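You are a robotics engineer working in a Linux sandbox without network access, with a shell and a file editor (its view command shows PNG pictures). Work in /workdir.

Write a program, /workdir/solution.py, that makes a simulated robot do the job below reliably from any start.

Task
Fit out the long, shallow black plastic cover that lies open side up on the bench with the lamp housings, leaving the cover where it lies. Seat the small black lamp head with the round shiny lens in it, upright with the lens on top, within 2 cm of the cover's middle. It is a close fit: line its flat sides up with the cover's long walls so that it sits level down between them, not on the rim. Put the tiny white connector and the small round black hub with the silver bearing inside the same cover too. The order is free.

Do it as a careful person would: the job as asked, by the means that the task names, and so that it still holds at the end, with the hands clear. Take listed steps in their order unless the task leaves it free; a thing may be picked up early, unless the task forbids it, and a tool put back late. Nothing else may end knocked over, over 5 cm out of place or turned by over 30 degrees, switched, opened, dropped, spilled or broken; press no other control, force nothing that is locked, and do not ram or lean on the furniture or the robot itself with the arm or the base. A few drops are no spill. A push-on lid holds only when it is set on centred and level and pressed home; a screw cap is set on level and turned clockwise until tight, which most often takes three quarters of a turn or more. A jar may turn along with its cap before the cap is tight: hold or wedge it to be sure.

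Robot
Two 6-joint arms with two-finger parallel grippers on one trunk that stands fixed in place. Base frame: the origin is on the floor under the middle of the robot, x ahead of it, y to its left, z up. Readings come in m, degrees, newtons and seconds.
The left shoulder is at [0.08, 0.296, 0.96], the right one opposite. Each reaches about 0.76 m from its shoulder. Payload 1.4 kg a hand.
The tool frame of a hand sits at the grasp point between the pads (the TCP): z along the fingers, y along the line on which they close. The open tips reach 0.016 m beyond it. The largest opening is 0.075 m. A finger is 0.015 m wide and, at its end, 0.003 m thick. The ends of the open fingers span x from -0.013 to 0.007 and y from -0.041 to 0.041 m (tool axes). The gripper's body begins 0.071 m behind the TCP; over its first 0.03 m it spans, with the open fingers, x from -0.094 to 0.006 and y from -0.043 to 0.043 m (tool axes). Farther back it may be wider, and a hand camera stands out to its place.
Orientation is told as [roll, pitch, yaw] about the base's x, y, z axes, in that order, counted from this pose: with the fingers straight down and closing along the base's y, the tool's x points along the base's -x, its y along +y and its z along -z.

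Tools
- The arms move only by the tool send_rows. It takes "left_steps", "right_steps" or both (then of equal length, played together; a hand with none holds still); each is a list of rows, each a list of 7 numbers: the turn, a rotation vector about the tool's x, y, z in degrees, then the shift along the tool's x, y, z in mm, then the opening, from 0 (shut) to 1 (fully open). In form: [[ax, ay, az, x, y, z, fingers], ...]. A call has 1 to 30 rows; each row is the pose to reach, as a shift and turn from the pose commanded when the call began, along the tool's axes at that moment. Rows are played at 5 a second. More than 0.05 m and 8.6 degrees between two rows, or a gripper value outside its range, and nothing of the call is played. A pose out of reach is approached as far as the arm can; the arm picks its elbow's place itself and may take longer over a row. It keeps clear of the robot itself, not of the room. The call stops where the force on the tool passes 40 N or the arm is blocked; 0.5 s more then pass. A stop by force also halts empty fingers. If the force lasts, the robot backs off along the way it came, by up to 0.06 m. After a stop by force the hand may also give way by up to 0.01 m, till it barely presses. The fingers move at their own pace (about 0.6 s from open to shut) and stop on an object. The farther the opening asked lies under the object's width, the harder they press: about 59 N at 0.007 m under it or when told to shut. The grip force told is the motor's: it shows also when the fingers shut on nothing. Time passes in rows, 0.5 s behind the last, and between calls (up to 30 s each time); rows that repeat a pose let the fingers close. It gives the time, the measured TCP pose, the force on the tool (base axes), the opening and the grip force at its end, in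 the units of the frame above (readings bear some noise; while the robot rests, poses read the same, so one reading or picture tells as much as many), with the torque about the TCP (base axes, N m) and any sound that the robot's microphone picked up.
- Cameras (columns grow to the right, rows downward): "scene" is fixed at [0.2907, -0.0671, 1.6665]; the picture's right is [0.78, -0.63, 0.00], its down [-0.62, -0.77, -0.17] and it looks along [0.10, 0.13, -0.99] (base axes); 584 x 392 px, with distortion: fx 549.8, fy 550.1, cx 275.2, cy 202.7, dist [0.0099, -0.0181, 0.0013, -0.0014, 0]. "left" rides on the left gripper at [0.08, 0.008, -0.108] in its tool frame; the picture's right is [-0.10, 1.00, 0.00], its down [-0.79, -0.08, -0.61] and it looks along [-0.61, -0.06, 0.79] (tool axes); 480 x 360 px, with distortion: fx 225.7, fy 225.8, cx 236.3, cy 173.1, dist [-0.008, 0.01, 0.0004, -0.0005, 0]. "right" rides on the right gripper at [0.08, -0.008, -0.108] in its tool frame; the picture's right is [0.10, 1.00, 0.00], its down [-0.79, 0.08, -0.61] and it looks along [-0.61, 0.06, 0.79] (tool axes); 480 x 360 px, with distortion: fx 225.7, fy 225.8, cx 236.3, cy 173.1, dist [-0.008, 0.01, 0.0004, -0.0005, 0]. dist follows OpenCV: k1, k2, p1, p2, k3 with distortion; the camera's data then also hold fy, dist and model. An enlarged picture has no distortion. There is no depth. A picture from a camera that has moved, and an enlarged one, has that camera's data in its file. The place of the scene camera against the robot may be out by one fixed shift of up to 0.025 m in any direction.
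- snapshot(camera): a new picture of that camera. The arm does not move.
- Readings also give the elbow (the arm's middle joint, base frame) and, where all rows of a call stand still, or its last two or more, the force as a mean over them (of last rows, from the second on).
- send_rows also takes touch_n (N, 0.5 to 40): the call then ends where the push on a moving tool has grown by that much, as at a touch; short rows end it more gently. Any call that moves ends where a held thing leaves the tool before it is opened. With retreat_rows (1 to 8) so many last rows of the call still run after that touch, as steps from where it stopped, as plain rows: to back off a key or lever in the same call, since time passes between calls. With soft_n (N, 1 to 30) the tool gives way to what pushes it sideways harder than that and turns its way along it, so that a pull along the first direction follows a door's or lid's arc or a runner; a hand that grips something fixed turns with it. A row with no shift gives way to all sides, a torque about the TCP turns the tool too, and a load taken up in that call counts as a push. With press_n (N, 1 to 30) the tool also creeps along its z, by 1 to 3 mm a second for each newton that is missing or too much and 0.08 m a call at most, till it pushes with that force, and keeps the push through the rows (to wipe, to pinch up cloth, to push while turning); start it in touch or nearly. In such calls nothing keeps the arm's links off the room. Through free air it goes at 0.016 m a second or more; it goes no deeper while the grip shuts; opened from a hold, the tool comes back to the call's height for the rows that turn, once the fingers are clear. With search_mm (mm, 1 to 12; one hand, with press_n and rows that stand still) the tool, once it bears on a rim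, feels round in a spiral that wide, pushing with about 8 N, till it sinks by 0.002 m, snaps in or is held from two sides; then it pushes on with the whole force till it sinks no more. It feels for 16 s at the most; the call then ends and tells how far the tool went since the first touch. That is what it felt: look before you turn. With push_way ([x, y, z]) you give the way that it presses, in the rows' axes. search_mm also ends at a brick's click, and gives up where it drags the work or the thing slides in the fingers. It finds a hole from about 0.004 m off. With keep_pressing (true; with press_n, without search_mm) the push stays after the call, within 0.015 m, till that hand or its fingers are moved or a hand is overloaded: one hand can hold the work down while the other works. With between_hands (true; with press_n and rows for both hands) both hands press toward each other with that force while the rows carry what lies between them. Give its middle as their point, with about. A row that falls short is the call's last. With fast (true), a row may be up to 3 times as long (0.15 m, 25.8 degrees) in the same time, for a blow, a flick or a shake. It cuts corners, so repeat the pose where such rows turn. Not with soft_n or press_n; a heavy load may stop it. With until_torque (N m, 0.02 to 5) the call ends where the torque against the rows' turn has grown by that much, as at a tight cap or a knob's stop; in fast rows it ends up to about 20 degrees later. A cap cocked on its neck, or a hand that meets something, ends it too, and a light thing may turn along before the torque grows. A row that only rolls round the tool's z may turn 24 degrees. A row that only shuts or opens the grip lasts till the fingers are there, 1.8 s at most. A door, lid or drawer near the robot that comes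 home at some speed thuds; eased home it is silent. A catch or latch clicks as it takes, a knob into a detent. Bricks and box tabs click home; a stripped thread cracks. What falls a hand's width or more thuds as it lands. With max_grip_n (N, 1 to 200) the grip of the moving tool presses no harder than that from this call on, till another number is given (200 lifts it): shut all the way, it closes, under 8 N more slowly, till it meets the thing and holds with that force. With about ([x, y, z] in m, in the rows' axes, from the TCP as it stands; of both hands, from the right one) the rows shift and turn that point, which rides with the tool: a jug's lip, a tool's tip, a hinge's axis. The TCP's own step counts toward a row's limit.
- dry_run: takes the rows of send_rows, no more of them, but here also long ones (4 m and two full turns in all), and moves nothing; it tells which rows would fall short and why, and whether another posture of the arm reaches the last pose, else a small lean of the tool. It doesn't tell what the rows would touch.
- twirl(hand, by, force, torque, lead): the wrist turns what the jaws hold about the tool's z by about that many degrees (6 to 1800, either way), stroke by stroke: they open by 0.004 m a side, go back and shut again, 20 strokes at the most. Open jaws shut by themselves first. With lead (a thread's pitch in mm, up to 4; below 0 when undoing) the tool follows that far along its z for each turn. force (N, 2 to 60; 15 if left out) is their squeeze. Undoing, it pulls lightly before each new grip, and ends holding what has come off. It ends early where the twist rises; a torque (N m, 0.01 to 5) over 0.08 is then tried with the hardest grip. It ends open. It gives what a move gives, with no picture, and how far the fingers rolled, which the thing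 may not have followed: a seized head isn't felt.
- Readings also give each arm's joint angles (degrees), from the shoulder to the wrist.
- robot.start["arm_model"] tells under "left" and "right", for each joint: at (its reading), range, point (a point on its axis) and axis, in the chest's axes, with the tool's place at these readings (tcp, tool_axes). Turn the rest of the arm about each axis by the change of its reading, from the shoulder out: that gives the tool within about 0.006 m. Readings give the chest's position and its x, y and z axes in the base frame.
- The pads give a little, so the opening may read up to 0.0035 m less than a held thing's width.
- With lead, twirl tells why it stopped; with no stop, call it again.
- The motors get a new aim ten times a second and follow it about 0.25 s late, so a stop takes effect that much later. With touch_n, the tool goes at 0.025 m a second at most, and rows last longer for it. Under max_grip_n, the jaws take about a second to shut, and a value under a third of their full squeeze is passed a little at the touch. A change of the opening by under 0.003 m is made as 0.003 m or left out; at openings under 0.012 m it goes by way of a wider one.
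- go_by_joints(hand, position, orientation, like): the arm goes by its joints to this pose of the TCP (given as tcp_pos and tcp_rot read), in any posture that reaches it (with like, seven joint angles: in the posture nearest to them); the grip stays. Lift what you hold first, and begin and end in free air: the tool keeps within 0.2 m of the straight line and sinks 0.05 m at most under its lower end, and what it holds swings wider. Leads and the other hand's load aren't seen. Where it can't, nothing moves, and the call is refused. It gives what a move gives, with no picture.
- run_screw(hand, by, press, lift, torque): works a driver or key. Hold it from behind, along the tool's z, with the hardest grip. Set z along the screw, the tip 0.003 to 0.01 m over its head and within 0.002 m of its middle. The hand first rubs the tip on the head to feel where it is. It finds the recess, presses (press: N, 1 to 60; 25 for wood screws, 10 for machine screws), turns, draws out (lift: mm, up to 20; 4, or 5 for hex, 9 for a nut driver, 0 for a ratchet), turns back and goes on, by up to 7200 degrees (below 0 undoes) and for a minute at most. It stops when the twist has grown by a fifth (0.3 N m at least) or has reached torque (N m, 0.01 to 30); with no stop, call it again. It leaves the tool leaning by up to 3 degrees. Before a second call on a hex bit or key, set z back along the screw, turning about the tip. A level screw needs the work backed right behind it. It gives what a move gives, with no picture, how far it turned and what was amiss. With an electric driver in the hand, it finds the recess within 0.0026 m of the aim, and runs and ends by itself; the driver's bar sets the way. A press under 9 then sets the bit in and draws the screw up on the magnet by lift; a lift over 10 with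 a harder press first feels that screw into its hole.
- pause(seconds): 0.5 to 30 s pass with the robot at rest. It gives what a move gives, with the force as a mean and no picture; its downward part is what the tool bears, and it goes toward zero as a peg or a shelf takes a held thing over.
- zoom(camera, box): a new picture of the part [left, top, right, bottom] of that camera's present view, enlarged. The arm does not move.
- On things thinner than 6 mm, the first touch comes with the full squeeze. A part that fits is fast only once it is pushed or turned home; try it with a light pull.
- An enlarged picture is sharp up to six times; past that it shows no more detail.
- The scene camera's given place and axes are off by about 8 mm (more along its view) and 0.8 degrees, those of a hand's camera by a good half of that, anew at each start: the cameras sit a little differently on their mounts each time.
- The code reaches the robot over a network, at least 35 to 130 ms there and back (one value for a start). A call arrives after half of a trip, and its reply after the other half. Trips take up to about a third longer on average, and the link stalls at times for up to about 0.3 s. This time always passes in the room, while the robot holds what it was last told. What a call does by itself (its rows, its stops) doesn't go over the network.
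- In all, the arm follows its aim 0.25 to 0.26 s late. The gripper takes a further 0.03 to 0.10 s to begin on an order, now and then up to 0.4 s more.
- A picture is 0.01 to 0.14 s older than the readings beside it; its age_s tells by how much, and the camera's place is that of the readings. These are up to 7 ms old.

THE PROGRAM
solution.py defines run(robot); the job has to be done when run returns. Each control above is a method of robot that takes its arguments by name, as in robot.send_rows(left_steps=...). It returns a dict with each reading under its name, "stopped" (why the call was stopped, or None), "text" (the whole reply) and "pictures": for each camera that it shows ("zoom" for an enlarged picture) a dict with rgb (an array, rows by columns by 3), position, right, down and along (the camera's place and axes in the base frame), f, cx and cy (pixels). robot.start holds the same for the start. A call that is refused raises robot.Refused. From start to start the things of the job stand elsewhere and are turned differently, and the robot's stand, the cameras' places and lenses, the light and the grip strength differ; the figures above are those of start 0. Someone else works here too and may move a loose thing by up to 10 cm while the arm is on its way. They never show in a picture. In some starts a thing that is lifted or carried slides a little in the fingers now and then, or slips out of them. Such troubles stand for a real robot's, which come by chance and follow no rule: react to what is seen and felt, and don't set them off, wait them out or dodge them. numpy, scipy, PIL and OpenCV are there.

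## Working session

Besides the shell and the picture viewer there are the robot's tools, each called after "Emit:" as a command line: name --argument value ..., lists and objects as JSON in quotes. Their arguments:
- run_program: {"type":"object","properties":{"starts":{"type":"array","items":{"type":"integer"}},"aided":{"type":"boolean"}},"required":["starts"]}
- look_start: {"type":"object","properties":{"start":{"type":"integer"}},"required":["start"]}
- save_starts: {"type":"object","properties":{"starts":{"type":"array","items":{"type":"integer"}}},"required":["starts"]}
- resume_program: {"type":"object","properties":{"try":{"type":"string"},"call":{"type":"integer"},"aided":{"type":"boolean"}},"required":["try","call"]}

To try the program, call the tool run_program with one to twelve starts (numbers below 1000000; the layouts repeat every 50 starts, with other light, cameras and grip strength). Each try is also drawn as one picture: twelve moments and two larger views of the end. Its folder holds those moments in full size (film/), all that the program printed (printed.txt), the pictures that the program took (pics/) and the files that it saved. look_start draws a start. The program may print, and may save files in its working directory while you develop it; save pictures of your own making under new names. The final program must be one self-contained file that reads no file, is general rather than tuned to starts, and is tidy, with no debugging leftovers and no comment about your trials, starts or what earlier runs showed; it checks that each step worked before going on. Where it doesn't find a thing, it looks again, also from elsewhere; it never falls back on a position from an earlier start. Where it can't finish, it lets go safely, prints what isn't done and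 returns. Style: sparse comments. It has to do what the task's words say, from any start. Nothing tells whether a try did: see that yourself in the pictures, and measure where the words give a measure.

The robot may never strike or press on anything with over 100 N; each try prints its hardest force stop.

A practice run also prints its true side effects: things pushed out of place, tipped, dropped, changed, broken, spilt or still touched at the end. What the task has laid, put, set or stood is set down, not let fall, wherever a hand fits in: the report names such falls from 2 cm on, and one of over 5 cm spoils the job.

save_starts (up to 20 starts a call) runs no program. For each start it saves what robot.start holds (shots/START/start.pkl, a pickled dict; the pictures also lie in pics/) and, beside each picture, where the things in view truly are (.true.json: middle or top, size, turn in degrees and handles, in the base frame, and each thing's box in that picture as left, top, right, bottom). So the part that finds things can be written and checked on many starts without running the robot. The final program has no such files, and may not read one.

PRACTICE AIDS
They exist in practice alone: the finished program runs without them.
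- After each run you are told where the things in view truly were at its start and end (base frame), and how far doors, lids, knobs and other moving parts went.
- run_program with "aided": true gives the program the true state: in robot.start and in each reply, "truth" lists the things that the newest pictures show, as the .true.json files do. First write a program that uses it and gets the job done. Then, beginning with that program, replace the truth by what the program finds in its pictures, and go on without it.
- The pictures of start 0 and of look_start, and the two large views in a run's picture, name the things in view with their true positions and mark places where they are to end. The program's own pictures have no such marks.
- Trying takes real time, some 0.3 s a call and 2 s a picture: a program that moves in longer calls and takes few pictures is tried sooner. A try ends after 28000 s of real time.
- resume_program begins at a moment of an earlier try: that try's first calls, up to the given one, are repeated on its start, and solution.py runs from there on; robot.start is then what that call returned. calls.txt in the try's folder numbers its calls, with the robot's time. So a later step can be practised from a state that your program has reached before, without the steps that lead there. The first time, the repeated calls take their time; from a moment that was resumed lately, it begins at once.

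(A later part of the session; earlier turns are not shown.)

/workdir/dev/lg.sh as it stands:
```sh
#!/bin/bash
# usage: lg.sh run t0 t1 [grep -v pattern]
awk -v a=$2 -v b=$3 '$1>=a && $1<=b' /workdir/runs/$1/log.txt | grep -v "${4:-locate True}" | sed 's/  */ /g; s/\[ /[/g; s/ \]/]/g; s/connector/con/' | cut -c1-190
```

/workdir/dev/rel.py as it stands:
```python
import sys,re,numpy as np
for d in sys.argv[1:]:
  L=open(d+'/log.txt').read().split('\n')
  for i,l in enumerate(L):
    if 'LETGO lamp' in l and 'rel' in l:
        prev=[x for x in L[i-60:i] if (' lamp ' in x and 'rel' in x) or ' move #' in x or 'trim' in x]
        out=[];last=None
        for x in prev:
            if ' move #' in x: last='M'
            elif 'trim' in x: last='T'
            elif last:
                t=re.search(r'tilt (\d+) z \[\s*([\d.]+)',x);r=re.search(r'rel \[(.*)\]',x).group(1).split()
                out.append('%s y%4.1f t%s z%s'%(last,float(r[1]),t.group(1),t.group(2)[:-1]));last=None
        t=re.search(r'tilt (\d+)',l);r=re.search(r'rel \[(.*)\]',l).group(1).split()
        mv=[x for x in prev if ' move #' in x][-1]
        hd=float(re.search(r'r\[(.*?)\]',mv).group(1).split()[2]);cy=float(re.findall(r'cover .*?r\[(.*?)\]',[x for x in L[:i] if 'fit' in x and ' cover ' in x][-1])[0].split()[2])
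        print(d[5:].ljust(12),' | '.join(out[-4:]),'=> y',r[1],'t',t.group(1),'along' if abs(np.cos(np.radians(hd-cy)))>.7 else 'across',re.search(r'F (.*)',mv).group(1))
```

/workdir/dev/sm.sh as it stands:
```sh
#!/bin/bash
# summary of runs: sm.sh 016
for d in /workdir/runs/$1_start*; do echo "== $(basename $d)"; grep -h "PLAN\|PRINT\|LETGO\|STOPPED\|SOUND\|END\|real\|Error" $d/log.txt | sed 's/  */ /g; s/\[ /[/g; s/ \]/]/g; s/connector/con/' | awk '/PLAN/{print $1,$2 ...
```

```bash
cd /workdir && dev/sm.sh 021 | grep -v "real" | awk '/^==/{p=($2~/start(5|7|9|10|12|34)$/)} p'; python dev/rel.py runs/021_*
```

```text
== 021_start10
58.5 PLAN con right 2.2 r[0. -5. 47.2] cover [-49.1 14.6 4.6] 0.038
 110.7 LETGO con [-49.9 13. 8.5] r[-0.8 -15.3 -93.]  yaw -171.0 tilt 0 z [4. 10.] rel [-49.7 13. 7.]
119.8 PLAN hub right 2.4 r[0. -45. 47.8] cover [-44. -9. 13.] 0.038
 172.9 LETGO hub [-44. -9.8 12.6] r[-0.5 0.2 -126.1]  yaw 144.0 tilt 18 z [1. 40.] rel [-42.4 -14.2 20.]
182.1 PLAN lamp left 2.3 r[0. -45. -24.9] cover [8.2 -0. 13.] 0.038
 223.7 LETGO lamp [8.6 3.6 14.] r[-0.7 3.8 -90.5]  yaw -81.0 tilt 7 z [10. 72.] rel [7. 6. 41.]
234.4 PLAN lamp left 2.1 r[11.4 -45.2 -89.7] cover [8. 0. 13.] 0.038
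 280.3 LETGO lamp [6.4 4.9 14.7] r[-1.1 4.4 -90.9]  yaw -81.0 tilt 5 z [11. 71.] rel [8.9 5.8 41.]
290.9 PLAN lamp left 2.0 r[13.1 -44.7 -90.8] cover [7.7 0. 13.] 0.038
 335.2 LETGO lamp [6.8 4.6 14.] r[0.2 5.4 -90.3]  yaw -82.0 tilt 8 z [9. 72.] rel [4.8 5.4 41.]
 345.6 PRINT done
 345.6 END con  yaw -172.0 tilt 0 z [4. 10.] rel [-49.8 12. 7.]
 345.6 END hub  yaw 141.0 tilt 17 z [1. 39.] rel [-46.5 -14.7 20.]
 345.6 END lamp  yaw -82.0 tilt 8 z [9. 72.] rel [4.8 5.4 41.]
== 021_start12
55.4 PLAN con left 1.8 r[0. -5. -98.4] cover [-48.9 -14.6 4.6] 0.038
 110.5 LETGO con [-48.3 -14.5 5.7] r[-1. 16.7 -93.5]  yaw -149.0 tilt 0 z [4. 10.] rel [-48.9 -15.8 7.]
121.3 PLAN hub left 1.0 r[-0. -25. 21.7] cover [-44. 9. 13.] 0.038
 165.0 LETGO hub [-44. 8.7 13.2] r[-0.1 0. 38.]  yaw 85.0 tilt 18 z [1. 39.] rel [-44.9 14.3 20.]
174.7 PLAN lamp left 1.4 r[0. -30. 52.6] cover [5.8 -0. 13.] 0.038
 199.2 STOPPED stopped in row 1 (left hand): the held thing left the tool; the commanded pose is now the measured one
 199.2 PRINT the lamp is not in the hand
207.3 PLAN lamp left 1.6 r[0. -35. -33.6] cover [5.9 0. 13.] 0.038
 257.3 LETGO lamp [6. -3.8 14.4] r[-5.7 -0. -0.5]  yaw 35.0 tilt 3 z [12. 70.] rel [7.9 -4.3 41.]
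 266.9 PRINT done
 266.9 END con  yaw -150.0 tilt 0 z [4. 10.] rel [-48.3 -15. 7.]
 266.9 END hub  yaw 85.0 tilt 17 z [1. 39.] rel [-44.9 14.3 20.]
 266.9 END lamp  yaw 35.0 tilt 3 z [12. 70.] rel [7.9 -4.3 41.]
== 021_start34
60.0 PLAN con right 2.7 r[0. -10. 96.2] cover [-49.1 19.4 4.4] 0.038
 83.3 PRINT the con is not where it was
93.2 PLAN con right 3.0 r[-0. -20. 97.1] cover [-49. 17. 3.] 0.038
 152.5 LETGO con [-48.7 15.8 2.6] r[-0.3 -0.9 91.5]  yaw -134.0 tilt 0 z [4. 10.] rel [-48.8 17.7 7.]
162.0 PLAN hub left 1.6 r[-0. -30. -21.9] cover [-44. -9. 13.] 0.038
 209.0 LETGO hub [-46.5 -9.1 13.5] r[-1. 0. -25.3]  yaw 39.0 tilt 18 z [3. 38.] rel [-45.3 -14.1 20.]
220.3 PLAN lamp right 3.0 r[0. -20. 47.2] cover [8.4 0. 13.] 0.074
 270.9 LETGO lamp [8.1 -3.5 13.7] r[-4.3 0.3 -1.1]  yaw 135.0 tilt 9 z [8. 73.] rel [9.2 -7.8 41.]
280.8 PLAN lamp right 4.1 r[8.4 -19.5 -49.8] cover [8.3 0. 13.] 0.038
 324.5 LETGO lamp [7.8 -3.7 12.3] r[-5.1 0.1 0.4]  yaw 138.0 tilt 3 z [12. 72.] rel [5.7 -1.4 42.]
334.3 PLAN lamp right 4.1 r[21.3 -17.1 -53.9] cover [8.3 0. 13.] 0.038
 354.8 PRINT the lamp is not where it was
364.9 PLAN lamp right 4.6 r[28.7 -19. -60.4] cover [7.8 -0. 13.] 0.038
 387.3 STOPPED stopped in row 4 (right hand): the force on the tool passed its limit at 44 N (the readings are from after the stop); the commanded pos
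 387.3 PRINT the right arm stopped: stopped in row 4 (right hand): the force on the tool passed its limit at 44 N (the readings are from after the sto
396.5 PLAN lamp right 4.3 r[31.5 -17.1 -56.3] cover [7.7 0. 13.] 0.038
 425.4 PRINT the right hand does not get to its place
435.2 PLAN hub left 4.0 r[-0. -35. -48.] cover [-44. -9. 13.] 0.038
 467.6 PRINT the left hand does not get to its place
478.8 PLAN hub left 3.6 r[-2.7 -27.2 -46.7] cover [-44. -9. 13.] 0.038
 512.8 STOPPED stopped in row 3 (left hand): the held thing left the tool; the commanded pose is now the measured one
 512.8 PRINT the hub is not in the hand
 523.3 PRINT done
 523.3 END con  yaw -72.0 tilt 98 z [5. 19.] rel [-61.8 12.1 12.]
 523.3 END hub  yaw 33.0 tilt 26 z [-1. 39.] rel [-41.6 -15.5 19.]
 523.3 END lamp  yaw 137.0 tilt 28 z [1. 77.] rel [10.9 -13.1 39.]
== 021_start5
57.9 PLAN con right 1.7 r[-0. -5. 122.8] cover [-48.9 14.6 4.6] 0.038
 117.0 LETGO con [-47.2 13. 6.2] r[0.5 -18.4 -88.2]  yaw 154.0 tilt 0 z [4. 10.] rel [-47.2 10. 7.]
126.3 PLAN hub left 8.2 r[0. -45. -44.9] cover [-44. 9. 13.] 0.038
 188.2 LETGO hub [-44.7 8.6 13.7] r[-0.2 -0.1 -43.]  yaw 173.0 tilt 10 z [7. 37.] rel [-45. 12.3 22.]
199.2 PLAN lamp right 1.9 r[0. -45. 57.4] cover [9.1 0. 13.] 0.038
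 228.7 STOPPED stopped in row 7 (right hand): the held thing left the tool; the commanded pose is now the measured one
 228.7 PRINT the right arm stopped: stopped in row 7 (right hand): the held thing left the tool; the commanded pose is now the measured one
 229.8 PRINT the lamp is not in the hand
238.3 PLAN lamp right 1.3 r[0. -40. 61.7] cover [9.9 0. 13.] 0.038
 279.5 LETGO lamp [12.4 3.5 17.1] r[3.4 -2. 0.6]  yaw 152.0 tilt 11 z [8. 78.] rel [12.4 6.6 43.]
288.9 PLAN lamp right 1.2 r[-9.6 -40. 68.7] cover [9.9 -0. 13.] 0.038
 331.6 LETGO lamp [11.4 4.4 14.8] r[5. -1. 0.4]  yaw 153.0 tilt 4 z [11. 71.] rel [11.6 5.9 41.]
 340.9 PRINT done
 340.9 END con  yaw 154.0 tilt 10 z [4. 13.] rel [-46.6 7.7 8.]
 340.9 END hub  yaw 174.0 tilt 10 z [6. 37.] rel [-45.3 14. 22.]
 340.9 END lamp  yaw 153.0 tilt 4 z [11. 71.] rel [11.6 5.9 41.]
== 021_start7
61.4 PLAN con right 1.9 r[0. -5. -64.3] cover [-48.9 15.4 4.1] 0.038
 112.8 LETGO con [-50.6 17.1 5.1] r[1.7 9. 95.4]  yaw -20.0 tilt 0 z [4. 10.] rel [-49.2 17.9 7.]
122.1 PLAN hub left 1.5 r[0. -40. 25.1] cover [-44. -9. 13.] 0.038
 171.2 LETGO hub [-44.5 -8.8 13.8] r[-0.3 0.3 -115.]  yaw -38.0 tilt 19 z [3. 39.] rel [-43.7 -12.7 21.]
182.5 PLAN lamp right 1.4 r[-0. -35. 46.] cover [8.5 -0. 13.] 0.038
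 199.1 PRINT the lamp is not where it was
209.3 PLAN lamp right 1.6 r[0. -35. 44.] cover [8.8 -0. 13.] 0.038
 241.8 PRINT the right hand does not get to its place
253.1 PLAN lamp right 1.6 r[0. -40. 45.] cover [8.9 0. 13.] 0.038
 288.1 PRINT the right hand does not get to its place
299.6 PLAN lamp right 1.6 r[0. -40. 45.] cover [9. 0. 13.] 0.038
 331.7 PRINT the right hand does not get to its place
343.2 PLAN lamp right 1.6 r[0. -40. 45.4] cover [8.9 -0. 13.] 0.038
 377.0 PRINT the right hand does not get to its place
388.3 PLAN lamp right 1.6 r[0. -40. 45.7] cover [8.9 -0. 13.] 0.038
 419.6 PRINT the right hand does not get to its place
430.9 PLAN lamp right 1.6 r[0. -40. 45.8] cover [9. 0. 13.] 0.038
 464.1 PRINT the right hand does not get to its place
475.3 PLAN lamp right 1.6 r[0. -40. 45.4] cover [8.9 0. 13.] 0.038
 507.7 PRINT the right hand does not get to its place
519.1 PLAN lamp right 1.6 r[0. -40. 45.1] cover [9.1 0. 13.] 0.038
 555.0 PRINT the right hand does not get to its place
566.2 PLAN lamp right 1.4 r[-0. -40. 45.6] cover [9.2 0. 13.] 0.038
 602.4 PRINT the right hand does not get to its place
 613.7 PRINT not done: lamp
 613.7 END con  yaw -20.0 tilt 0 z [4. 10.] rel [-50.1 17.5 7.]
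 613.7 END hub  yaw -38.0 tilt 19 z [3. 39.] rel [-43.7 -12.7 21.]
 613.7 END lamp  yaw 135.0 tilt 0 z [0. 56.]
== 021_start9
57.9 PLAN con right 3.2 r[0. -15. 68.2] cover [-49.1 -15.3 3.8] 0.038
 118.8 LETGO con [-49. -16.2 5.] r[0.4 -10. 94.1]  yaw 0.0 tilt 0 z [4. 10.] rel [-47.5 -11.5 7.]
128.8 PLAN hub left 1.5 r[-0. -35. -32.9] cover [-44. 9. 13.] 0.038
 155.1 PRINT the fingers get no sound grip on the hub
163.3 PLAN hub left 1.6 r[0. -35. -17.6] cover [-44. 9. 13.] 0.038
 187.7 STOPPED stopped in row 3 (left hand): the held thing left the tool; the commanded pose is now the measured one
 187.7 PRINT the left arm stopped: stopped in row 3 (left hand): the held thing left the tool; the commanded pose is now the measured one
 206.6 LETGO hub [-244.5 -102.1 1.1] r[0.1 0. 93.2]  yaw 60.0 tilt 0 z [0. 22.]
214.6 PLAN hub left 1.7 r[-0. -35. -47.3] cover [-44. 9. 13.] 0.038
 262.9 LETGO hub [-43.3 9.4 14.4] r[1.1 -0.3 107.1]  yaw 73.0 tilt 18 z [2. 39.] rel [-42.8 13.8 20.]
274.1 PLAN lamp right 1.3 r[0. -35. 83.5] cover [7.8 0. 13.] 0.038
 321.7 LETGO lamp [7.6 -3.2 15.1] r[0.8 3.6 86.9]  yaw -5.0 tilt 4 z [11. 71.] rel [7.3 -4.5 41.]
 331.1 PRINT done
 331.1 END con  yaw 0.0 tilt 0 z [4. 10.] rel [-46.3 -11.3 7.]
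 331.1 END hub  yaw 72.0 tilt 18 z [2. 39.] rel [-42.1 14.1 20.]
 331.1 END lamp  yaw -5.0 tilt 4 z [11. 71.] rel [7.3 -4.5 41.]
021_start10  M y 0.9 t4 z12 | T y 0.9 t5 z12 | M y 1.9 t4 z11 | T y 1.9 t4 z11 => y 6. t 7 along [6.8, -4.3, -0.8]
021_start10  T y 1.9 t6 z11 | M y 2.0 t6 z11 | M y 2.0 t6 z11 | T y 1.9 t6 z11 => y 5.8 t 5 along [6.4, -2.2, -0.5]
021_start10  M y-0.7 t5 z12 | T y 2.4 t5 z12 | M y 1.6 t5 z11 | T y 1.6 t5 z11 => y 5.4 t 8 along [3.5, -2.0, -2.9]
021_start12  M y 1.2 t5 z14 | T y-1.0 t6 z12 | M y-0.4 t6 z11 | T y-0.7 t6 z11 => y -4.3 t 3 along [-3.5, 4.3, 0.7]
021_start25  M y 1.5 t5 z14 | T y-1.0 t5 z11 | M y-1.0 t5 z11 | T y-1.3 t5 z11 => y -4.1 t 2 along [-2.3, -1.9, 1.3]
021_start31  T y-1.1 t5 z14 | M y-0.3 t5 z13 | M y 0.4 t4 z11 | T y-0.6 t4 z11 => y -5.7 t 6 along [4.0, -3.0, 2.1]
021_start34  M y 1.4 t3 z17 | T y-2.8 t5 z14 | M y-1.4 t4 z11 | T y-1.4 t4 z11 => y -7.8 t 9 along [2.5, 2.4, 0.7]
021_start34  M y 0.7 t3 z15 | T y-3.5 t4 z15 | M y-1.4 t4 z12 | T y-1.4 t4 z12 => y -1.4 t 3 along [1.0, 0.4, 1.5]
021_start36  M y 2.1 t4 z14 | T y-1.6 t5 z12 | M y-1.4 t5 z11 | T y-1.4 t5 z11 => y -5.6 t 5 along [-2.6, -2.1, 2.4]
021_start37  M y-2.0 t3 z12 | T y 1.1 t4 z11 | M y 1.6 t4 z11 | T y 1.2 t4 z11 => y 5.7 t 4 along [-5.2, 3.2, 1.5]
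021_start5   T y 1.2 t5 z15 | M y 0.8 t4 z15 | M y 0.8 t4 z14 | T y 1.7 t4 z14 => y 6.6 t 11 along [6.9, 1.1, -0.4]
021_start5   T y 1.0 t7 z11 | M y 0.5 t7 z10 | M y 0.5 t6 z10 | T y 1.4 t7 z10 => y 5.9 t 4 along [9.0, 1.3, -0.2]
021_start6   M y 0.3 t4 z14 | T y-0.3 t5 z13 | M y-0.4 t5 z11 | T y-0.4 t5 z11 => y -5.3 t 7 along [-2.4, -3.3, 1.0]
021_start65  M y-1.5 t4 z11 | T y 1.3 t5 z11 | M y 0.4 t5 z11 | T y 0.4 t5 z11 => y 5.4 t 3 along [0.8, -0.7, 1.4]
021_start9   T y-0.5 t5 z11 | M y-0.4 t4 z11 | M y-0.5 t4 z11 | T y-0.5 t4 z12 => y -4.5 t 4 along [6.8, 0.4, 0.9]
```

```bash
cd /workdir && dev/lg.sh 021_start34 268 525 'locate True\|fit .* cover\|grip \[\|option\|mosaic' | grep -v "fit #-1" | cut -c1-175 | awk '/fit/{ if (prev==$1) next; prev=$1} {print}' | sed 's/ moved \[[^]]*\]//' | head -150
```

```text
 268.3 trim [-2.6 -2.3 -0.7]
 268.3 fit #83 lamp 0.70 [461. -130.3 13.6] r[-4.3 0.3 -46.2] | true [470. -121.] yaw 135.0 tilt 4 z [11. 71.] rel [9.9 -1.4 41.]
 270.9 jaws 0.0677 0.0676 0.0
 270.9 LETGO lamp [8.1 -3.5 13.7] r[-4.3 0.3 -1.1] | true [465. -126.] yaw 135.0 tilt 9 z [8. 73.] rel [9.2 -7.8 41.]
 272.9 move #229 r [446.3 -134.8 123.3] r[-5.7 -19.6 -44.2] miss [2.4 0.1 4.1] [0.3 -0.9 0.1] open 67.6 F [4.8, 1.7, -0.8]
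 272.9 fit #85 lamp 0.67 [457.7 -136.7 12.3] r[6.6 0.1 -49.7] | true [463. -129.] yaw 135.0 tilt 16 z [5. 75.] rel [10.6 -10.6 40.]
 280.0 move #232 r [272.1 -512.1 270.] r[-0. -25. -45.] miss [-0.3 0.6 0.9] [-0.2 0.2 -0.5] open 67.6 F [-2.6, 2.9, -2.9]
 280.8 survey {'con': True, 'hub': True, 'lamp': False} rise 0.014463650298447317
 280.8 cover [456.8 -124.3 0.] r[0. 0. -45.4] [0. -0. 0.] r[0. 0. -0.] | true [463. -114.] yaw -45.0 tilt 8 z [-4. 28.]
 280.8 con [434.6 -75.2 5.5] r[-1.5 -2.2 45.4] [-50.5 18.7 5.5] r[-1.5 -2.2 90.8] | true [441. -66.] yaw -134.0 tilt 8 z [6. 15.] rel [-49.5 18.4 10.]
 280.8 hub [421.6 -97.9 14.1] r[26.3 -3.6 -46.1] [-43.5 -6.5 14.1] r[26.3 -3.6 -0.7] | true [421. -93.] yaw 39.0 tilt 26 z [-1. 38.] rel [-44.5 -14.8 19.]
 280.8 lamp [457.8 -136.3 12.4] r[7.9 0.3 -47.] [9.3 -7.7 12.4] r[7.9 0.3 -1.6] | true [463. -129.] yaw 135.0 tilt 16 z [5. 75.] rel [10.6 -10.6 40.]
 280.8 PLAN lamp right cost 4.1 [451.3 -138.1 55.1] r[8.4 -19.5 -49.8] cover [8.3 0. 13.] height 0.038 via [0.5 -0.1]
 288.5 move #244 r [337.2 -185.3 270.] r[0. -25. 22.5] miss [0. 0.1 0.5] [0. -0. -0.2] open 67.6 F [-2.7, -2.3, -2.4]
 290.5 jaws 0.075 0.0745 0.1
 294.4 move #247 r [425.9 -148.6 155.1] r[8.4 -19.5 -49.8] miss [0.8 0.4 0.8] [0.1 0. -0.] open 74.5 F [-4.0, -2.0, -0.2]
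 294.4 fit #87 lamp 0.75 [461. -132.1 15.5] r[15.5 -0.5 -46.5] | true [463. -129.] yaw 135.0 tilt 16 z [5. 75.] rel [10.6 -10.6 40.]
 297.1 move #250 r [450.7 -137.5 100.7] r[16.6 -19.7 -52.] miss [-0.6 0.1 0.8] [-0.2 -0.2 -0.2] open 74.5 F [-0.3, 0.0, 2.1]
 297.1 fit #88 lamp 0.75 [461. -133.2 15.6] r[14.5 -1.5 -47.9] | true [463. -129.] yaw 135.0 tilt 16 z [5. 75.] rel [10.6 -10.6 40.]
 299.6 move #253 r [450.4 -137.3 56.5] r[15.6 -20.7 -53.1] miss [-0.6 -0.2 0.3] [-0.1 0.1 0.6] open 74.5 F [-0.8, -1.2, 2.6]
 299.6 fit #89 lamp 0.77 [464.2 -133.4 12.9] r[13.5 0.8 -48.6] | true [463. -129.] yaw 135.0 tilt 16 z [5. 75.] rel [10.6 -10.6 40.]
 301.3 move #256 r [454.6 -137.9 54.9] r[14.2 -18.7 -53.5] miss [0. -1.5 -0.6] [-0.1 -0.2 -0.] open 74.5 F [-3.9, -1.0, 1.1]
 301.3 fit #90 lamp 0.79 [464.6 -133.5 12.3] r[15.2 0.5 -49.] | true [463. -129.] yaw 135.0 tilt 16 z [5. 75.] rel [10.6 -10.6 40.]
 304.2 jaws 0 0.056 38.8
 304.2 fit #91 lamp 0.68 [465.3 -133. 12.2] r[13.5 0.6 -48.5] | true [464. -127.] yaw 135.0 tilt 15 z [6. 75.] rel [9.2 -9.2 40.]
 306.1 move #262 r [453.6 -138. 79.5] r[16. -18.8 -54.4] miss [-2.3 -0.7 -3.] [-0.3 0.6 -0.1] open 56.0 F [2.4, 0.6, -1.8]
 306.1 fit #93 lamp 0.64 [461.7 -134. 34.5] r[14.4 0.5 -49.1] | true [460. -129.] yaw 134.0 tilt 16 z [27. 97.] rel [8.5 -12.7 62.]
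 307.8 move #265 r [455.3 -132.5 80.8] r[4.2 -19.8 -47.6] miss [-1.3 -0.3 -1.6] [0.1 0.4 -0.2] open 56.0 F [-4.0, -1.8, -0.6]
 307.8 fit #95 lamp 0.69 [458.7 -134.1 37.5] r[4. 0.9 -46.7] | true [463. -125.] yaw 136.0 tilt 6 z [35. 97.] rel [7.8 -7.8 66.]
 309.4 move #268 r [459.8 -127.3 80.9] r[-0. -20. -45.4] miss [-0.7 0.6 -1.1] [0.4 0. -0.1] open 56.0 F [-3.7, -2.1, -1.0]
 309.4 fit #97 lamp 0.66 [461.3 -128.5 36.2] r[0.2 0.3 -45.3] | true [466. -118.] yaw 138.0 tilt 2 z [36. 94.] rel [4.9 -0.7 65.]
 311.8 move #273 r [461.9 -126.1 74.8] r[-4.3 -19.9 -43.6] miss [0.1 0.3 -0.3] [-0.1 -0.1 0.1] open 56.0 F [-4.7, -3.6, -0.9]
 311.8 fit #105 lamp 0.70 [461.7 -131.6 30.5] r[-3.8 -0.1 -45.1] | true [468. -119.] yaw 138.0 tilt 2 z [31. 89.] rel [7.1 0. 60.]
 313.5 trim [-0.8 2.8 1.3]
 313.5 fit #108 lamp 0.71 [462.9 -128.6 30.4] r[-3.4 -0. -45.] | true [469. -116.] yaw 138.0 tilt 2 z [31. 89.] rel [5.7 2.8 60.]
 315.1 trim [-2.1 -0.1 1.6]
 315.1 fit #111 lamp 0.69 [459.4 -129.1 30.2] r[-4.1 0.5 -44.9] | true [466. -117.] yaw 138.0 tilt 3 z [30. 89.] rel [4.2 0. 60.]
 317.2 move #282 r [461.6 -124.4 59.8] r[-4.3 -19.5 -43.5] miss [-1.1 -0. -1.2] [0. 0.4 0.] open 56.0 F [-5.1, -3.9, 0.6]
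 317.2 fit #114 lamp 0.66 [459.6 -128.2 15.9] r[-4.4 0.8 -44.7] | true [466. -116.] yaw 138.0 tilt 3 z [15. 75.] rel [3.5 0.7 45.]
 318.7 trim [-3.2 -6.3 -3.1]
 318.7 fit #118 lamp 0.65 [456.6 -132.8 15.9] r[-5.5 0.4 -44.8] | true [464. -120.] yaw 138.0 tilt 4 z [15. 76.] rel [4.9 -3.5 46.]
 320.4 move #288 r [457.6 -129.2 54.2] r[-5.9 -19.5 -42.8] miss [2.3 0.1 0.9] [0.3 -0.4 -0.1] open 56.0 F [1.0, 0.4, 1.5]
 320.4 fit #121 lamp 0.65 [458.7 -131.9 11.9] r[-5. 0.3 -44.7] | true [465. -120.] yaw 138.0 tilt 4 z [12. 72.] rel [5.7 -1.4 42.]
 320.4 sink short -0.9
 322.1 trim [-2.3 -2.6 0.9]
 322.1 fit #124 lamp 0.66 [458.3 -131.9 12.2] r[-5.1 0.1 -44.7] | true [465. -120.] yaw 138.0 tilt 4 z [12. 72.] rel [5.7 -1.4 42.]
 324.5 jaws 0.068 0.0681 0.1
 324.5 LETGO lamp [7.8 -3.7 12.3] r[-5.1 0.1 0.4] | true [465. -120.] yaw 138.0 tilt 3 z [12. 72.] rel [5.7 -1.4 42.]
 326.5 move #295 r [444.2 -134.4 123.3] r[-6.2 -19.6 -42.6] miss [2. -0.5 2.7] [0.2 -0.9 0.1] open 68.1 F [4.4, 2.5, -0.4]
 326.5 fit #126 lamp 0.52 [458.7 -134.8 14.9] r[-1. 4.1 -45.3] | true [458. -127.] yaw 135.0 tilt 22 z [3. 76.] rel [5.7 -11.3 39.]
 333.5 move #298 r [272.1 -512.1 270.] r[-0. -25. -45.] miss [-0.2 -0.5 0.8] [-0.3 0.3 -0.2] open 68.1 F [-1.2, 2.1, -1.9]
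 334.3 survey {'con': True, 'hub': True, 'lamp': False} rise 0.014463650298447317
 334.3 cover [455.5 -125.4 0.] r[0. 0. -45.7] [0. -0. 0.] r[0. 0. 0.] | true [462. -115.] yaw -45.0 tilt 9 z [-5. 28.]
 334.3 con [433. -77.5 6.4] r[-2.1 -2.6 45.4] [-50. 17.3 6.4] r[-2.1 -2.6 91.1] | true [439. -69.] yaw -134.0 tilt 9 z [6. 14.] rel [-48.8 16.3 10.]
 334.3 hub [420.9 -98.6 14.9] r[28. -3.2 -46.2] [-43.3 -6.1 14.9] r[28. -3.2 -0.5] | true [420. -94.] yaw 38.0 tilt 26 z [-1. 38.] rel [-44.5 -14.8 19.]
 334.3 lamp [458.2 -128.3 15.3] r[20.3 1.6 -46.8] [3.9 -0.1 15.3] r[20.3 1.6 -1.] | true [458. -127.] yaw 135.0 tilt 22 z [3. 76.] rel [5.7 -11.3 39.]
 334.3 PLAN lamp right cost 4.1 [445.8 -137. 55.8] r[21.3 -17.1 -53.9] cover [8.3 0. 13.] height 0.038 via [0.5 -0.1]
 342.4 move #310 r [336.3 -183.2 270.] r[-0. -25. 22.9] miss [0.5 0.1 -0.2] [0. -0. -0.1] open 68.1 F [-4.0, -2.4, -3.9]
 344.0 jaws 0.075 0.0751 0.1
 347.7 move #313 r [420.4 -147.7 155.8] r[21.3 -17.1 -53.9] miss [0.4 -0.1 1.7] [-0.1 0.1 0.4] open 75.1 F [-2.6, -1.4, 1.0]
 347.7 fit #129 lamp 0.76 [457.9 -129.2 15.4] r[21.1 -0.3 -46.7] | true [458. -127.] yaw 135.0 tilt 22 z [3. 76.] rel [5.7 -11.3 39.]
 350.4 move #316 r [444.7 -137.3 100.4] r[22.3 -18.7 -54.1] miss [0.3 0.2 0.8] [0.2 -0.1 -0.4] open 75.1 F [-0.4, -0.4, 2.5]
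 350.4 fit #130 lamp 0.70 [459.4 -129. 14.3] r[21.4 -0.7 -48.4] | true [458. -127.] yaw 135.0 tilt 22 z [3. 76.] rel [5.7 -11.3 39.]
 352.6 move #319 r [445.1 -136.7 54.6] r[22.7 -19.2 -56.] miss [-1.8 -2.5 2.6] [-0.5 0.4 0.] open 75.1 F [-0.7, -1.8, 3.9]
 352.6 fit #131 lamp 0.50 [456.8 -133.8 17.2] r[19.1 -2.7 -47.6] | true [455. -131.] yaw 135.0 tilt 60 z [3. 80.] rel [5.7 -17. 42.]
 354.8 move #322 r [446.6 -145.2 56.2] r[21.2 -6.1 -52.3] miss [1.1 1.4 0.3] [0.1 0. -0.2] open 75.1 F [-4.4, -0.6, 1.6]
 354.8 fit #133 lamp 0.46 [456.4 -134.3 15.1] r[20.6 -3.3 -49.1] | true [456. -131.] yaw 135.0 tilt 58 z [3. 81.] rel [6.4 -16.3 42.]
 354.8 PRINT the lamp is not where it was
 357.7 move #325 r [435.7 -147.4 125.7] r[21.6 -5.9 -52.3] miss [2. 0.1 -0.1] [0.2 -0.5 -0.2] open 75.1 F [3.4, 1.4, -0.6]
 364.1 move #326 r [272.1 -512.1 270.] r[-0. -25. -45.] miss [0.4 -2.5 0.5] [0.1 0. -0.5] open 75.1 F [-0.6, 2.1, -1.0]
 364.9 survey {'con': True, 'hub': True, 'lamp': False} rise 0.014463650298447317
 364.9 cover [456. -125.4 0.] r[0. 0. -45.7] [0. 0. 0.] r[0. 0. 0.] | true [462. -115.] yaw -45.0 tilt 9 z [-5. 28.]
 364.9 con [433.2 -77.4 6.5] r[-2.5 -2.7 46.] [-50.2 17.3 6.5] r[-2.5 -2.7 91.7] | true [439. -69.] yaw -134.0 tilt 9 z [6. 14.] rel [-48.8 16.3 10.]
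 364.9 hub [420.5 -98. 15.5] r[28. -1.6 -46.2] [-44.4 -6.2 15.5] r[28. -1.6 -0.5] | true [420. -94.] yaw 38.0 tilt 26 z [-1. 38.] rel [-44.5 -14.8 19.]
 364.9 lamp [459.3 -126.3 16.] r[27.3 7.7 -46.4] [3. 1.8 16.] r[27.3 7.7 -0.7] | true [458. -129.] yaw 135.0 tilt 29 z [1. 77.] rel [7.1 -12.7 39.]
 364.9 PLAN lamp right cost 4.6 [445.5 -140.2 54.4] r[28.7 -19. -60.4] cover [7.8 -0. 13.] height 0.038 via [0.5 -0.1]
 372.3 move #338 r [337.1 -185.1 270.] r[-0. -25. 22.5] miss [-1. 1.2 -2.2] [0.2 0.2 -0.1] open 75.1 F [-2.9, -2.0, -3.3]
 373.9 jaws 0.075 0.0751 0.2
 377.8 move #341 r [420.1 -150.8 154.4] r[28.7 -19. -60.4] miss [-0. 0.3 -0.7] [-0. 0.2 0.5] open 75.1 F [0.2, -0.5, 2.2]
 377.8 fit #136 lamp 0.73 [459.4 -128.7 16.3] r[27.3 1.1 -47.] | true [458. -129.] yaw 135.0 tilt 29 z [1. 77.] rel [7.1 -12.7 39.]
 380.3 move #344 r [444.3 -140.6 99.1] r[30.3 -24.1 -61.3] miss [-0.3 0.5 0.9] [0.3 0.2 0.] open 75.1 F [-0.1, -0.7, 1.1]
 380.3 fit #137 lamp 0.75 [464. -127.7 14.9] r[30.4 1.4 -47.3] | true [458. -129.] yaw 135.0 tilt 29 z [1. 77.] rel [7.1 -12.7 39.]
 381.9 move #347 r [445.7 -139.9 97.5] r[33.4 -23.8 -63.3] miss [-1.2 -0.2 -0.3] [-0.1 -0.1 -0.4] open 75.1 F [2.6, 1.6, -1.6]
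 381.9 fit #138 lamp 0.73 [463.6 -127.8 15.8] r[30.2 1. -46.4] | true [458. -129.] yaw 135.0 tilt 29 z [1. 77.] rel [7.1 -12.7 39.]
 383.3 trim [2.8 -2. 0.7]
 383.3 fit #139 lamp 0.75 [463.6 -128.7 16.] r[29.7 0.7 -46.6] | true [458. -129.] yaw 135.0 tilt 29 z [1. 77.] rel [7.1 -12.7 39.]
 385.4 move #353 r [445.6 -140.5 53.2] r[33.1 -24.8 -62.4] miss [5. -2.3 33.1] [-1.6 -2.1 -0.1] open 74.8 F [-17.5, -3.3, 30.2]
 385.4 fit #140 lamp 0.75 [466.3 -129.1 18.] r[32.1 2.6 -46.] | true [464. -132.] yaw 136.0 tilt 34 z [1. 79.] rel [12.7 -11.3 40.]
 387.3 STOPPED stopped in row 4 (right hand): the force on the tool passed its limit at 44 N (the readings are from after the stop); the commanded pose is now the measured one
 387.3 PRINT the right arm stopped: stopped in row 4 (right hand): the force on the tool passed its limit at 44 N (the readings are from after the stop); the commanded pose is
 389.3 move #357 r [441.5 -150.2 167.6] r[36.6 -27.4 -63.9] miss [3.9 3. -3.] [1.3 -1.1 0.3] open 75.1 F [1.8, 1.3, -0.9]
 395.7 move #358 r [272.1 -512.1 270.] r[-0. -25. -45.] miss [3. -2.5 -16.8] [1.9 0.2 -0.4] open 75.1 F [-1.9, 2.5, -1.6]
 396.5 survey {'con': True, 'hub': True, 'lamp': False} rise 0.014463650298447317
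 396.5 cover [458. -125.4 0.] r[0. 0. -45.6] [0. 0. 0.] r[0. 0. -0.] | true [464. -115.] yaw -45.0 tilt 9 z [-4. 28.]
 396.5 con [434.8 -77.6 6.2] r[-3.3 -3. 46.] [-50.4 16.9 6.2] r[-3.3 -3. 91.6] | true [441. -69.] yaw -134.0 tilt 9 z [6. 14.] rel [-48.8 16.3 10.]
 396.5 hub [422.5 -97.7 15.1] r[28.6 -1.3 -46.3] [-44.6 -6. 15.1] r[28.6 -1.3 -0.6] | true [422. -94.] yaw 38.0 tilt 26 z [-1. 39.] rel [-44.5 -14.8 19.]
 396.5 lamp [468.2 -130.7 17.7] r[29.9 0.2 -46.] [10.9 3.6 17.7] r[29.9 0.2 -0.4] | true [464. -132.] yaw 135.0 tilt 29 z [1. 77.] rel [12. -12. 39.]
 396.5 PLAN lamp right cost 4.3 [450.4 -143.3 55.1] r[31.5 -17.1 -56.3] cover [7.7 0. 13.] height 0.038 via [0.5 -0.1]
 404.1 move #370 r [338.4 -188.3 270.] r[0. -25. 21.9] miss [-1. 4.1 -0.7] [-0. -0. -0.] open 75.1 F [-2.5, -1.5, -2.1]
 405.7 jaws 0.075 0.0751 0.1
 409.5 move #373 r [424.9 -153.6 155.1] r[31.5 -17.1 -56.3] miss [2.3 -0.3 1.7] [0.1 -0. -0.1] open 75.1 F [-0.8, -1.4, 0.9]
 409.5 fit #142 lamp 0.77 [465.1 -132.2 17.9] r[28.3 -0.6 -45.7] | true [464. -132.] yaw 135.0 tilt 29 z [1. 77.] rel [12. -12. 39.]
 412.0 move #376 r [448.8 -144. 100.3] r[29.9 -17.8 -55.5] miss [0.7 0. 2.2] [-0. -0.3 -0.2] open 75.1 F [-3.9, -1.8, 0.2]
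 412.0 fit #143 lamp 0.74 [466.6 -132.2 15.6] r[28. -1.4 -46.] | true [464. -132.] yaw 135.0 tilt 29 z [1. 77.] rel [12. -12. 39.]
 414.2 move #379 r [449. -143.3 54.2] r[29.7 -18.8 -55.8] miss [3.5 1. 34.9] [0.4 -1.3 0.3] open 74.8 F [-11.6, -4.3, 27.5]
 414.2 fit #144 lamp 0.77 [467.7 -130.3 16.] r[29.9 -0.3 -45.7] | true [465. -132.] yaw 135.0 tilt 30 z [1. 78.] rel [12. -12. 39.]
 416.1 move #382 r [449.7 -142.8 53.8] r[31.5 -17.5 -56.] miss [2.7 -0.6 33.8] [0.2 -1. 0.5] open 74.8 F [-14.9, -5.8, 30.5]
 416.1 fit #145 lamp 0.73 [469.8 -129.6 16.] r[30.5 -0.7 -45.2] | true [466. -132.] yaw 136.0 tilt 31 z [1. 78.] rel [12.7 -12.7 39.]
 418.0 move #385 r [451.2 -142.5 53.7] r[32.1 -17.8 -55.7] miss [3.2 0.4 37.7] [0.5 -1.5 0.3] open 74.8 F [-18.7, -7.3, 32.5]
 418.0 fit #146 lamp 0.75 [470.6 -129.1 17.] r[30.6 -0.9 -44.7] | true [467. -131.] yaw 136.0 tilt 31 z [1. 78.] rel [12. -12. 40.]
 419.8 move #388 r [452. -142. 54.4] r[32.3 -18. -55.3] miss [2.9 0.6 37.6] [0.4 -2. 0.4] open 74.8 F [-18.3, -6.9, 29.8]
 419.8 fit #147 lamp 0.77 [472. -128.2 17.6] r[31.6 -0.5 -44.9] | true [469. -130.] yaw 136.0 tilt 32 z [2. 79.] rel [12. -10.6 40.]
 421.8 move #391 r [453. -141.7 54.5] r[33.3 -17.4 -55.8] miss [3.2 -0.1 38.1] [0.6 -1.8 0.7] open 74.8 F [-16.3, -7.1, 32.2]
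 421.8 fit #148 lamp 0.75 [474.5 -128.4 18.7] r[31.7 -1.7 -45.9] | true [471. -129.] yaw 136.0 tilt 33 z [2. 79.] rel [12. -10.6 41.]
 423.6 move #394 r [454.5 -141.1 55.3] r[33.6 -18.5 -56.9] miss [7.4 4.8 42.2] [1.9 -3. 1.2] open 74.8 F [-15.9, -7.0, 31.3]
 423.6 fit #149 lamp 0.74 [476.9 -124.1 18.4] r[25.9 -0.7 -44.7] | true [477. -124.] yaw 136.0 tilt 26 z [4. 78.] rel [12.7 -5.7 41.]
 425.4 move #397 r [459. -135.8 57.8] r[27.4 -18.5 -53.9] miss [7.3 2.5 40.9] [1.1 -2.6 0.5] open 74.8 F [-13.9, -7.0, 27.7]
 425.4 fit #150 lamp 0.75 [478.9 -123. 19.1] r[27.2 -1. -44.2] | true [478. -124.] yaw 136.0 tilt 27 z [4. 79.] rel [11.9 -6.6 41.]
 425.4 PRINT the right hand does not get to its place
 428.2 move #400 r [453.9 -138.3 165.2] r[29.5 -18.9 -54.3] miss [0.2 -1.9 -1.2] [-0.2 -0.4 -0.5] open 75.1 F [0.7, 0.5, -0.8]
 434.4 move #401 r [272.1 -512.1 270.] r[-0. -25. -45.] miss [1.1 -1.8 -2.2] [0. 0.4 -0.1] open 75.1 F [-1.1, 2.9, -1.0]
 435.2 find cover [0.73, 0.6, 0.31, 0.25, 0.15, 0.13, 0] [468.6 -119.8 0.] r[0. 0. -44.8] | true [474. -110.] yaw -44.0 tilt 0 z [0. 22.]
 435.2 survey {'con': True, 'hub': False, 'lamp': True} rise 0.014463650298447317
 435.2 con [443.3 -73.6 -0.6] r[0. 0. 47.1] [-50.6 14.9 -0.6] r[0. 0. 91.9] | true [450. -65.] yaw -133.0 tilt 0 z [4. 10.] rel [-48.5 15.7 7.]
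 435.2 hub [421.8 -101.1 0.] r[0. 0. -45.9] [-46.4 -19.7 0.] r[0. 0. -1.1] | true [433. -89.] yaw 39.0 tilt 18 z [3. 38.] rel [-44.1 -13.4 20.]
 435.2 lamp [473.3 -131.5 0.] r[0. 0. -42.7] [11.6 -5. 0.] r[0. 0. 2.1] | true [477. -125.] yaw 136.0 tilt 20 z [4. 76.] rel [12.6 -8.7 40.]
 435.2 cover [468.6 -119.8 0.] r[0. 0. -44.8] [0. 0. 0.] r[0. 0. 0.] | true [474. -110.] yaw -44.0 tilt 0 z [0. 22.]
 435.2 PLAN hub left cost 4.0 [418.4 -97.3 28.5] r[-0. -35. -48.] cover [-44. -9. 13.] height 0.038 via [0.4 -0.1]
 447.4 move #413 l [260.9 77.2 270.] r[0. -25. -48.] miss [0.9 -2. 1.2] [-0.2 0.3 -0.3] open 42.3 F [-2.2, 3.6, -3.8]
 449.2 jaws 0.052000000000000005 0.0522 0.2
 452.8 move #416 l [399.9 -76.9 128.5] r[-0. -35. -48.] miss [-0.7 -0.8 2.8] [-0.2 0.1 -0.1] open 52.2 F [0.5, -1.1, 0.4]
 452.8 fit #152 hub 0.69 [424.4 -99.1 8.] r[5.8 2.7 -45.9] | true [433. -89.] yaw 39.0 tilt 18 z [3. 38.] rel [-44.1 -13.4 20.]
 455.3 move #419 l [419.9 -98.3 66.8] r[6.9 -31.9 -51.7] miss [-1.8 0.7 1.6] [-0.3 0.3 0.1] open 52.2 F [-3.5, 3.9, 0.3]
 455.3 fit #153 hub 0.53 [424.5 -102.7 3.] r[0.1 -1.1 -45.8] | true [433. -89.] yaw 39.0 tilt 18 z [3. 38.] rel [-44.1 -13.4 20.]
 457.3 move #422 l [420.2 -103.1 64.] r[8.7 -24.6 -52.3] miss [0.3 -1.6 2.3] [-0.3 -0.1 0.] open 52.2 F [-4.5, 6.6, -0.4]
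 457.3 fit #155 hub 0.67 [429.8 -105.1 4.3] r[6.1 -2.9 -46.1] | true [433. -89.] yaw 39.0 tilt 18 z [3. 38.] rel [-44.1 -13.4 20.]
 459.4 move #425 l [422.9 -102.1 63.9] r[7.8 -37.3 -52.6] miss [0.1 -0.3 0.9] [0. -0.2 0.1] open 52.2 F [3.7, -5.4, -0.9]
 459.4 fit #156 hub 0.51 [426.3 -100.3 4.] r[-1.4 -0.2 -45.9] | true [433. -89.] yaw 39.0 tilt 18 z [3. 38.] rel [-44.1 -13.4 20.]
 461.3 move #428 l [414.7 -113.9 59.4] r[2.6 -43.7 -49.6] miss [-0.6 1.6 -0.7] [0.6 0.2 0.3] open 52.2 F [3.0, -3.8, -2.1]
 461.3 fit #158 hub 0.54 [426.2 -99.5 5.9] r[-0.8 -0.2 -45.9] | true [433. -89.] yaw 39.0 tilt 18 z [3. 38.] rel [-44.1 -13.4 20.]
 463.0 move #431 l [422.8 -95.6 65.4] r[-0.6 -34.9 -47.6] miss [1.5 -1.3 5.1] [-0.5 -0.6 0.2] open 52.2 F [-4.0, 2.7, -0.2]
 463.0 fit #160 hub 0.52 [426.3 -102.7 2.8] r[-0.1 2.3 -45.9] | true [433. -89.] yaw 39.0 tilt 18 z [3. 38.] rel [-44.1 -13.4 20.]
 465.5 move #434 l [424.5 -102.7 62.9] r[14.5 -19.9 -54.7] miss [0. -2.6 1.] [-0.2 -0.2 -0.2] open 52.2 F [-7.2, 11.3, 0.3]
 465.5 fit #162 hub 0.66 [427.2 -103. 4.9] r[4.7 -0.1 -45.9] | true [433. -89.] yaw 39.0 tilt 18 z [3. 38.] rel [-44.1 -13.4 20.]
 467.6 move #437 l [421.8 -100.5 64.7] r[5.7 -34.7 -51.2] miss [0.1 1. 0.] [0.3 0.1 0.2] open 52.2 F [2.8, -5.2, -0.9]
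 467.6 fit #163 hub 0.54 [425.7 -101.2 3.8] r[0.8 3.3 -45.9] | true [433. -89.] yaw 39.0 tilt 18 z [3. 38.] rel [-44.1 -13.4 20.]
 467.6 PRINT the left hand does not get to its place
 470.4 move #440 l [409.8 -91.9 133.6] r[6. -33.9 -51.5] miss [2.2 -1.1 2.5] [-0.6 -0.4 0.] open 52.2 F [3.3, -4.2, -0.7]
 478.0 move #442 l [272.1 512.1 270.] r[0. -25. 45.] miss [-0.3 2.1 -2.] [-0.3 1. 0.2] open 52.2 F [-2.5, -2.7, -1.7]
 478.8 survey {'con': True, 'hub': False, 'lamp': True} rise 0.014463650298447317
```

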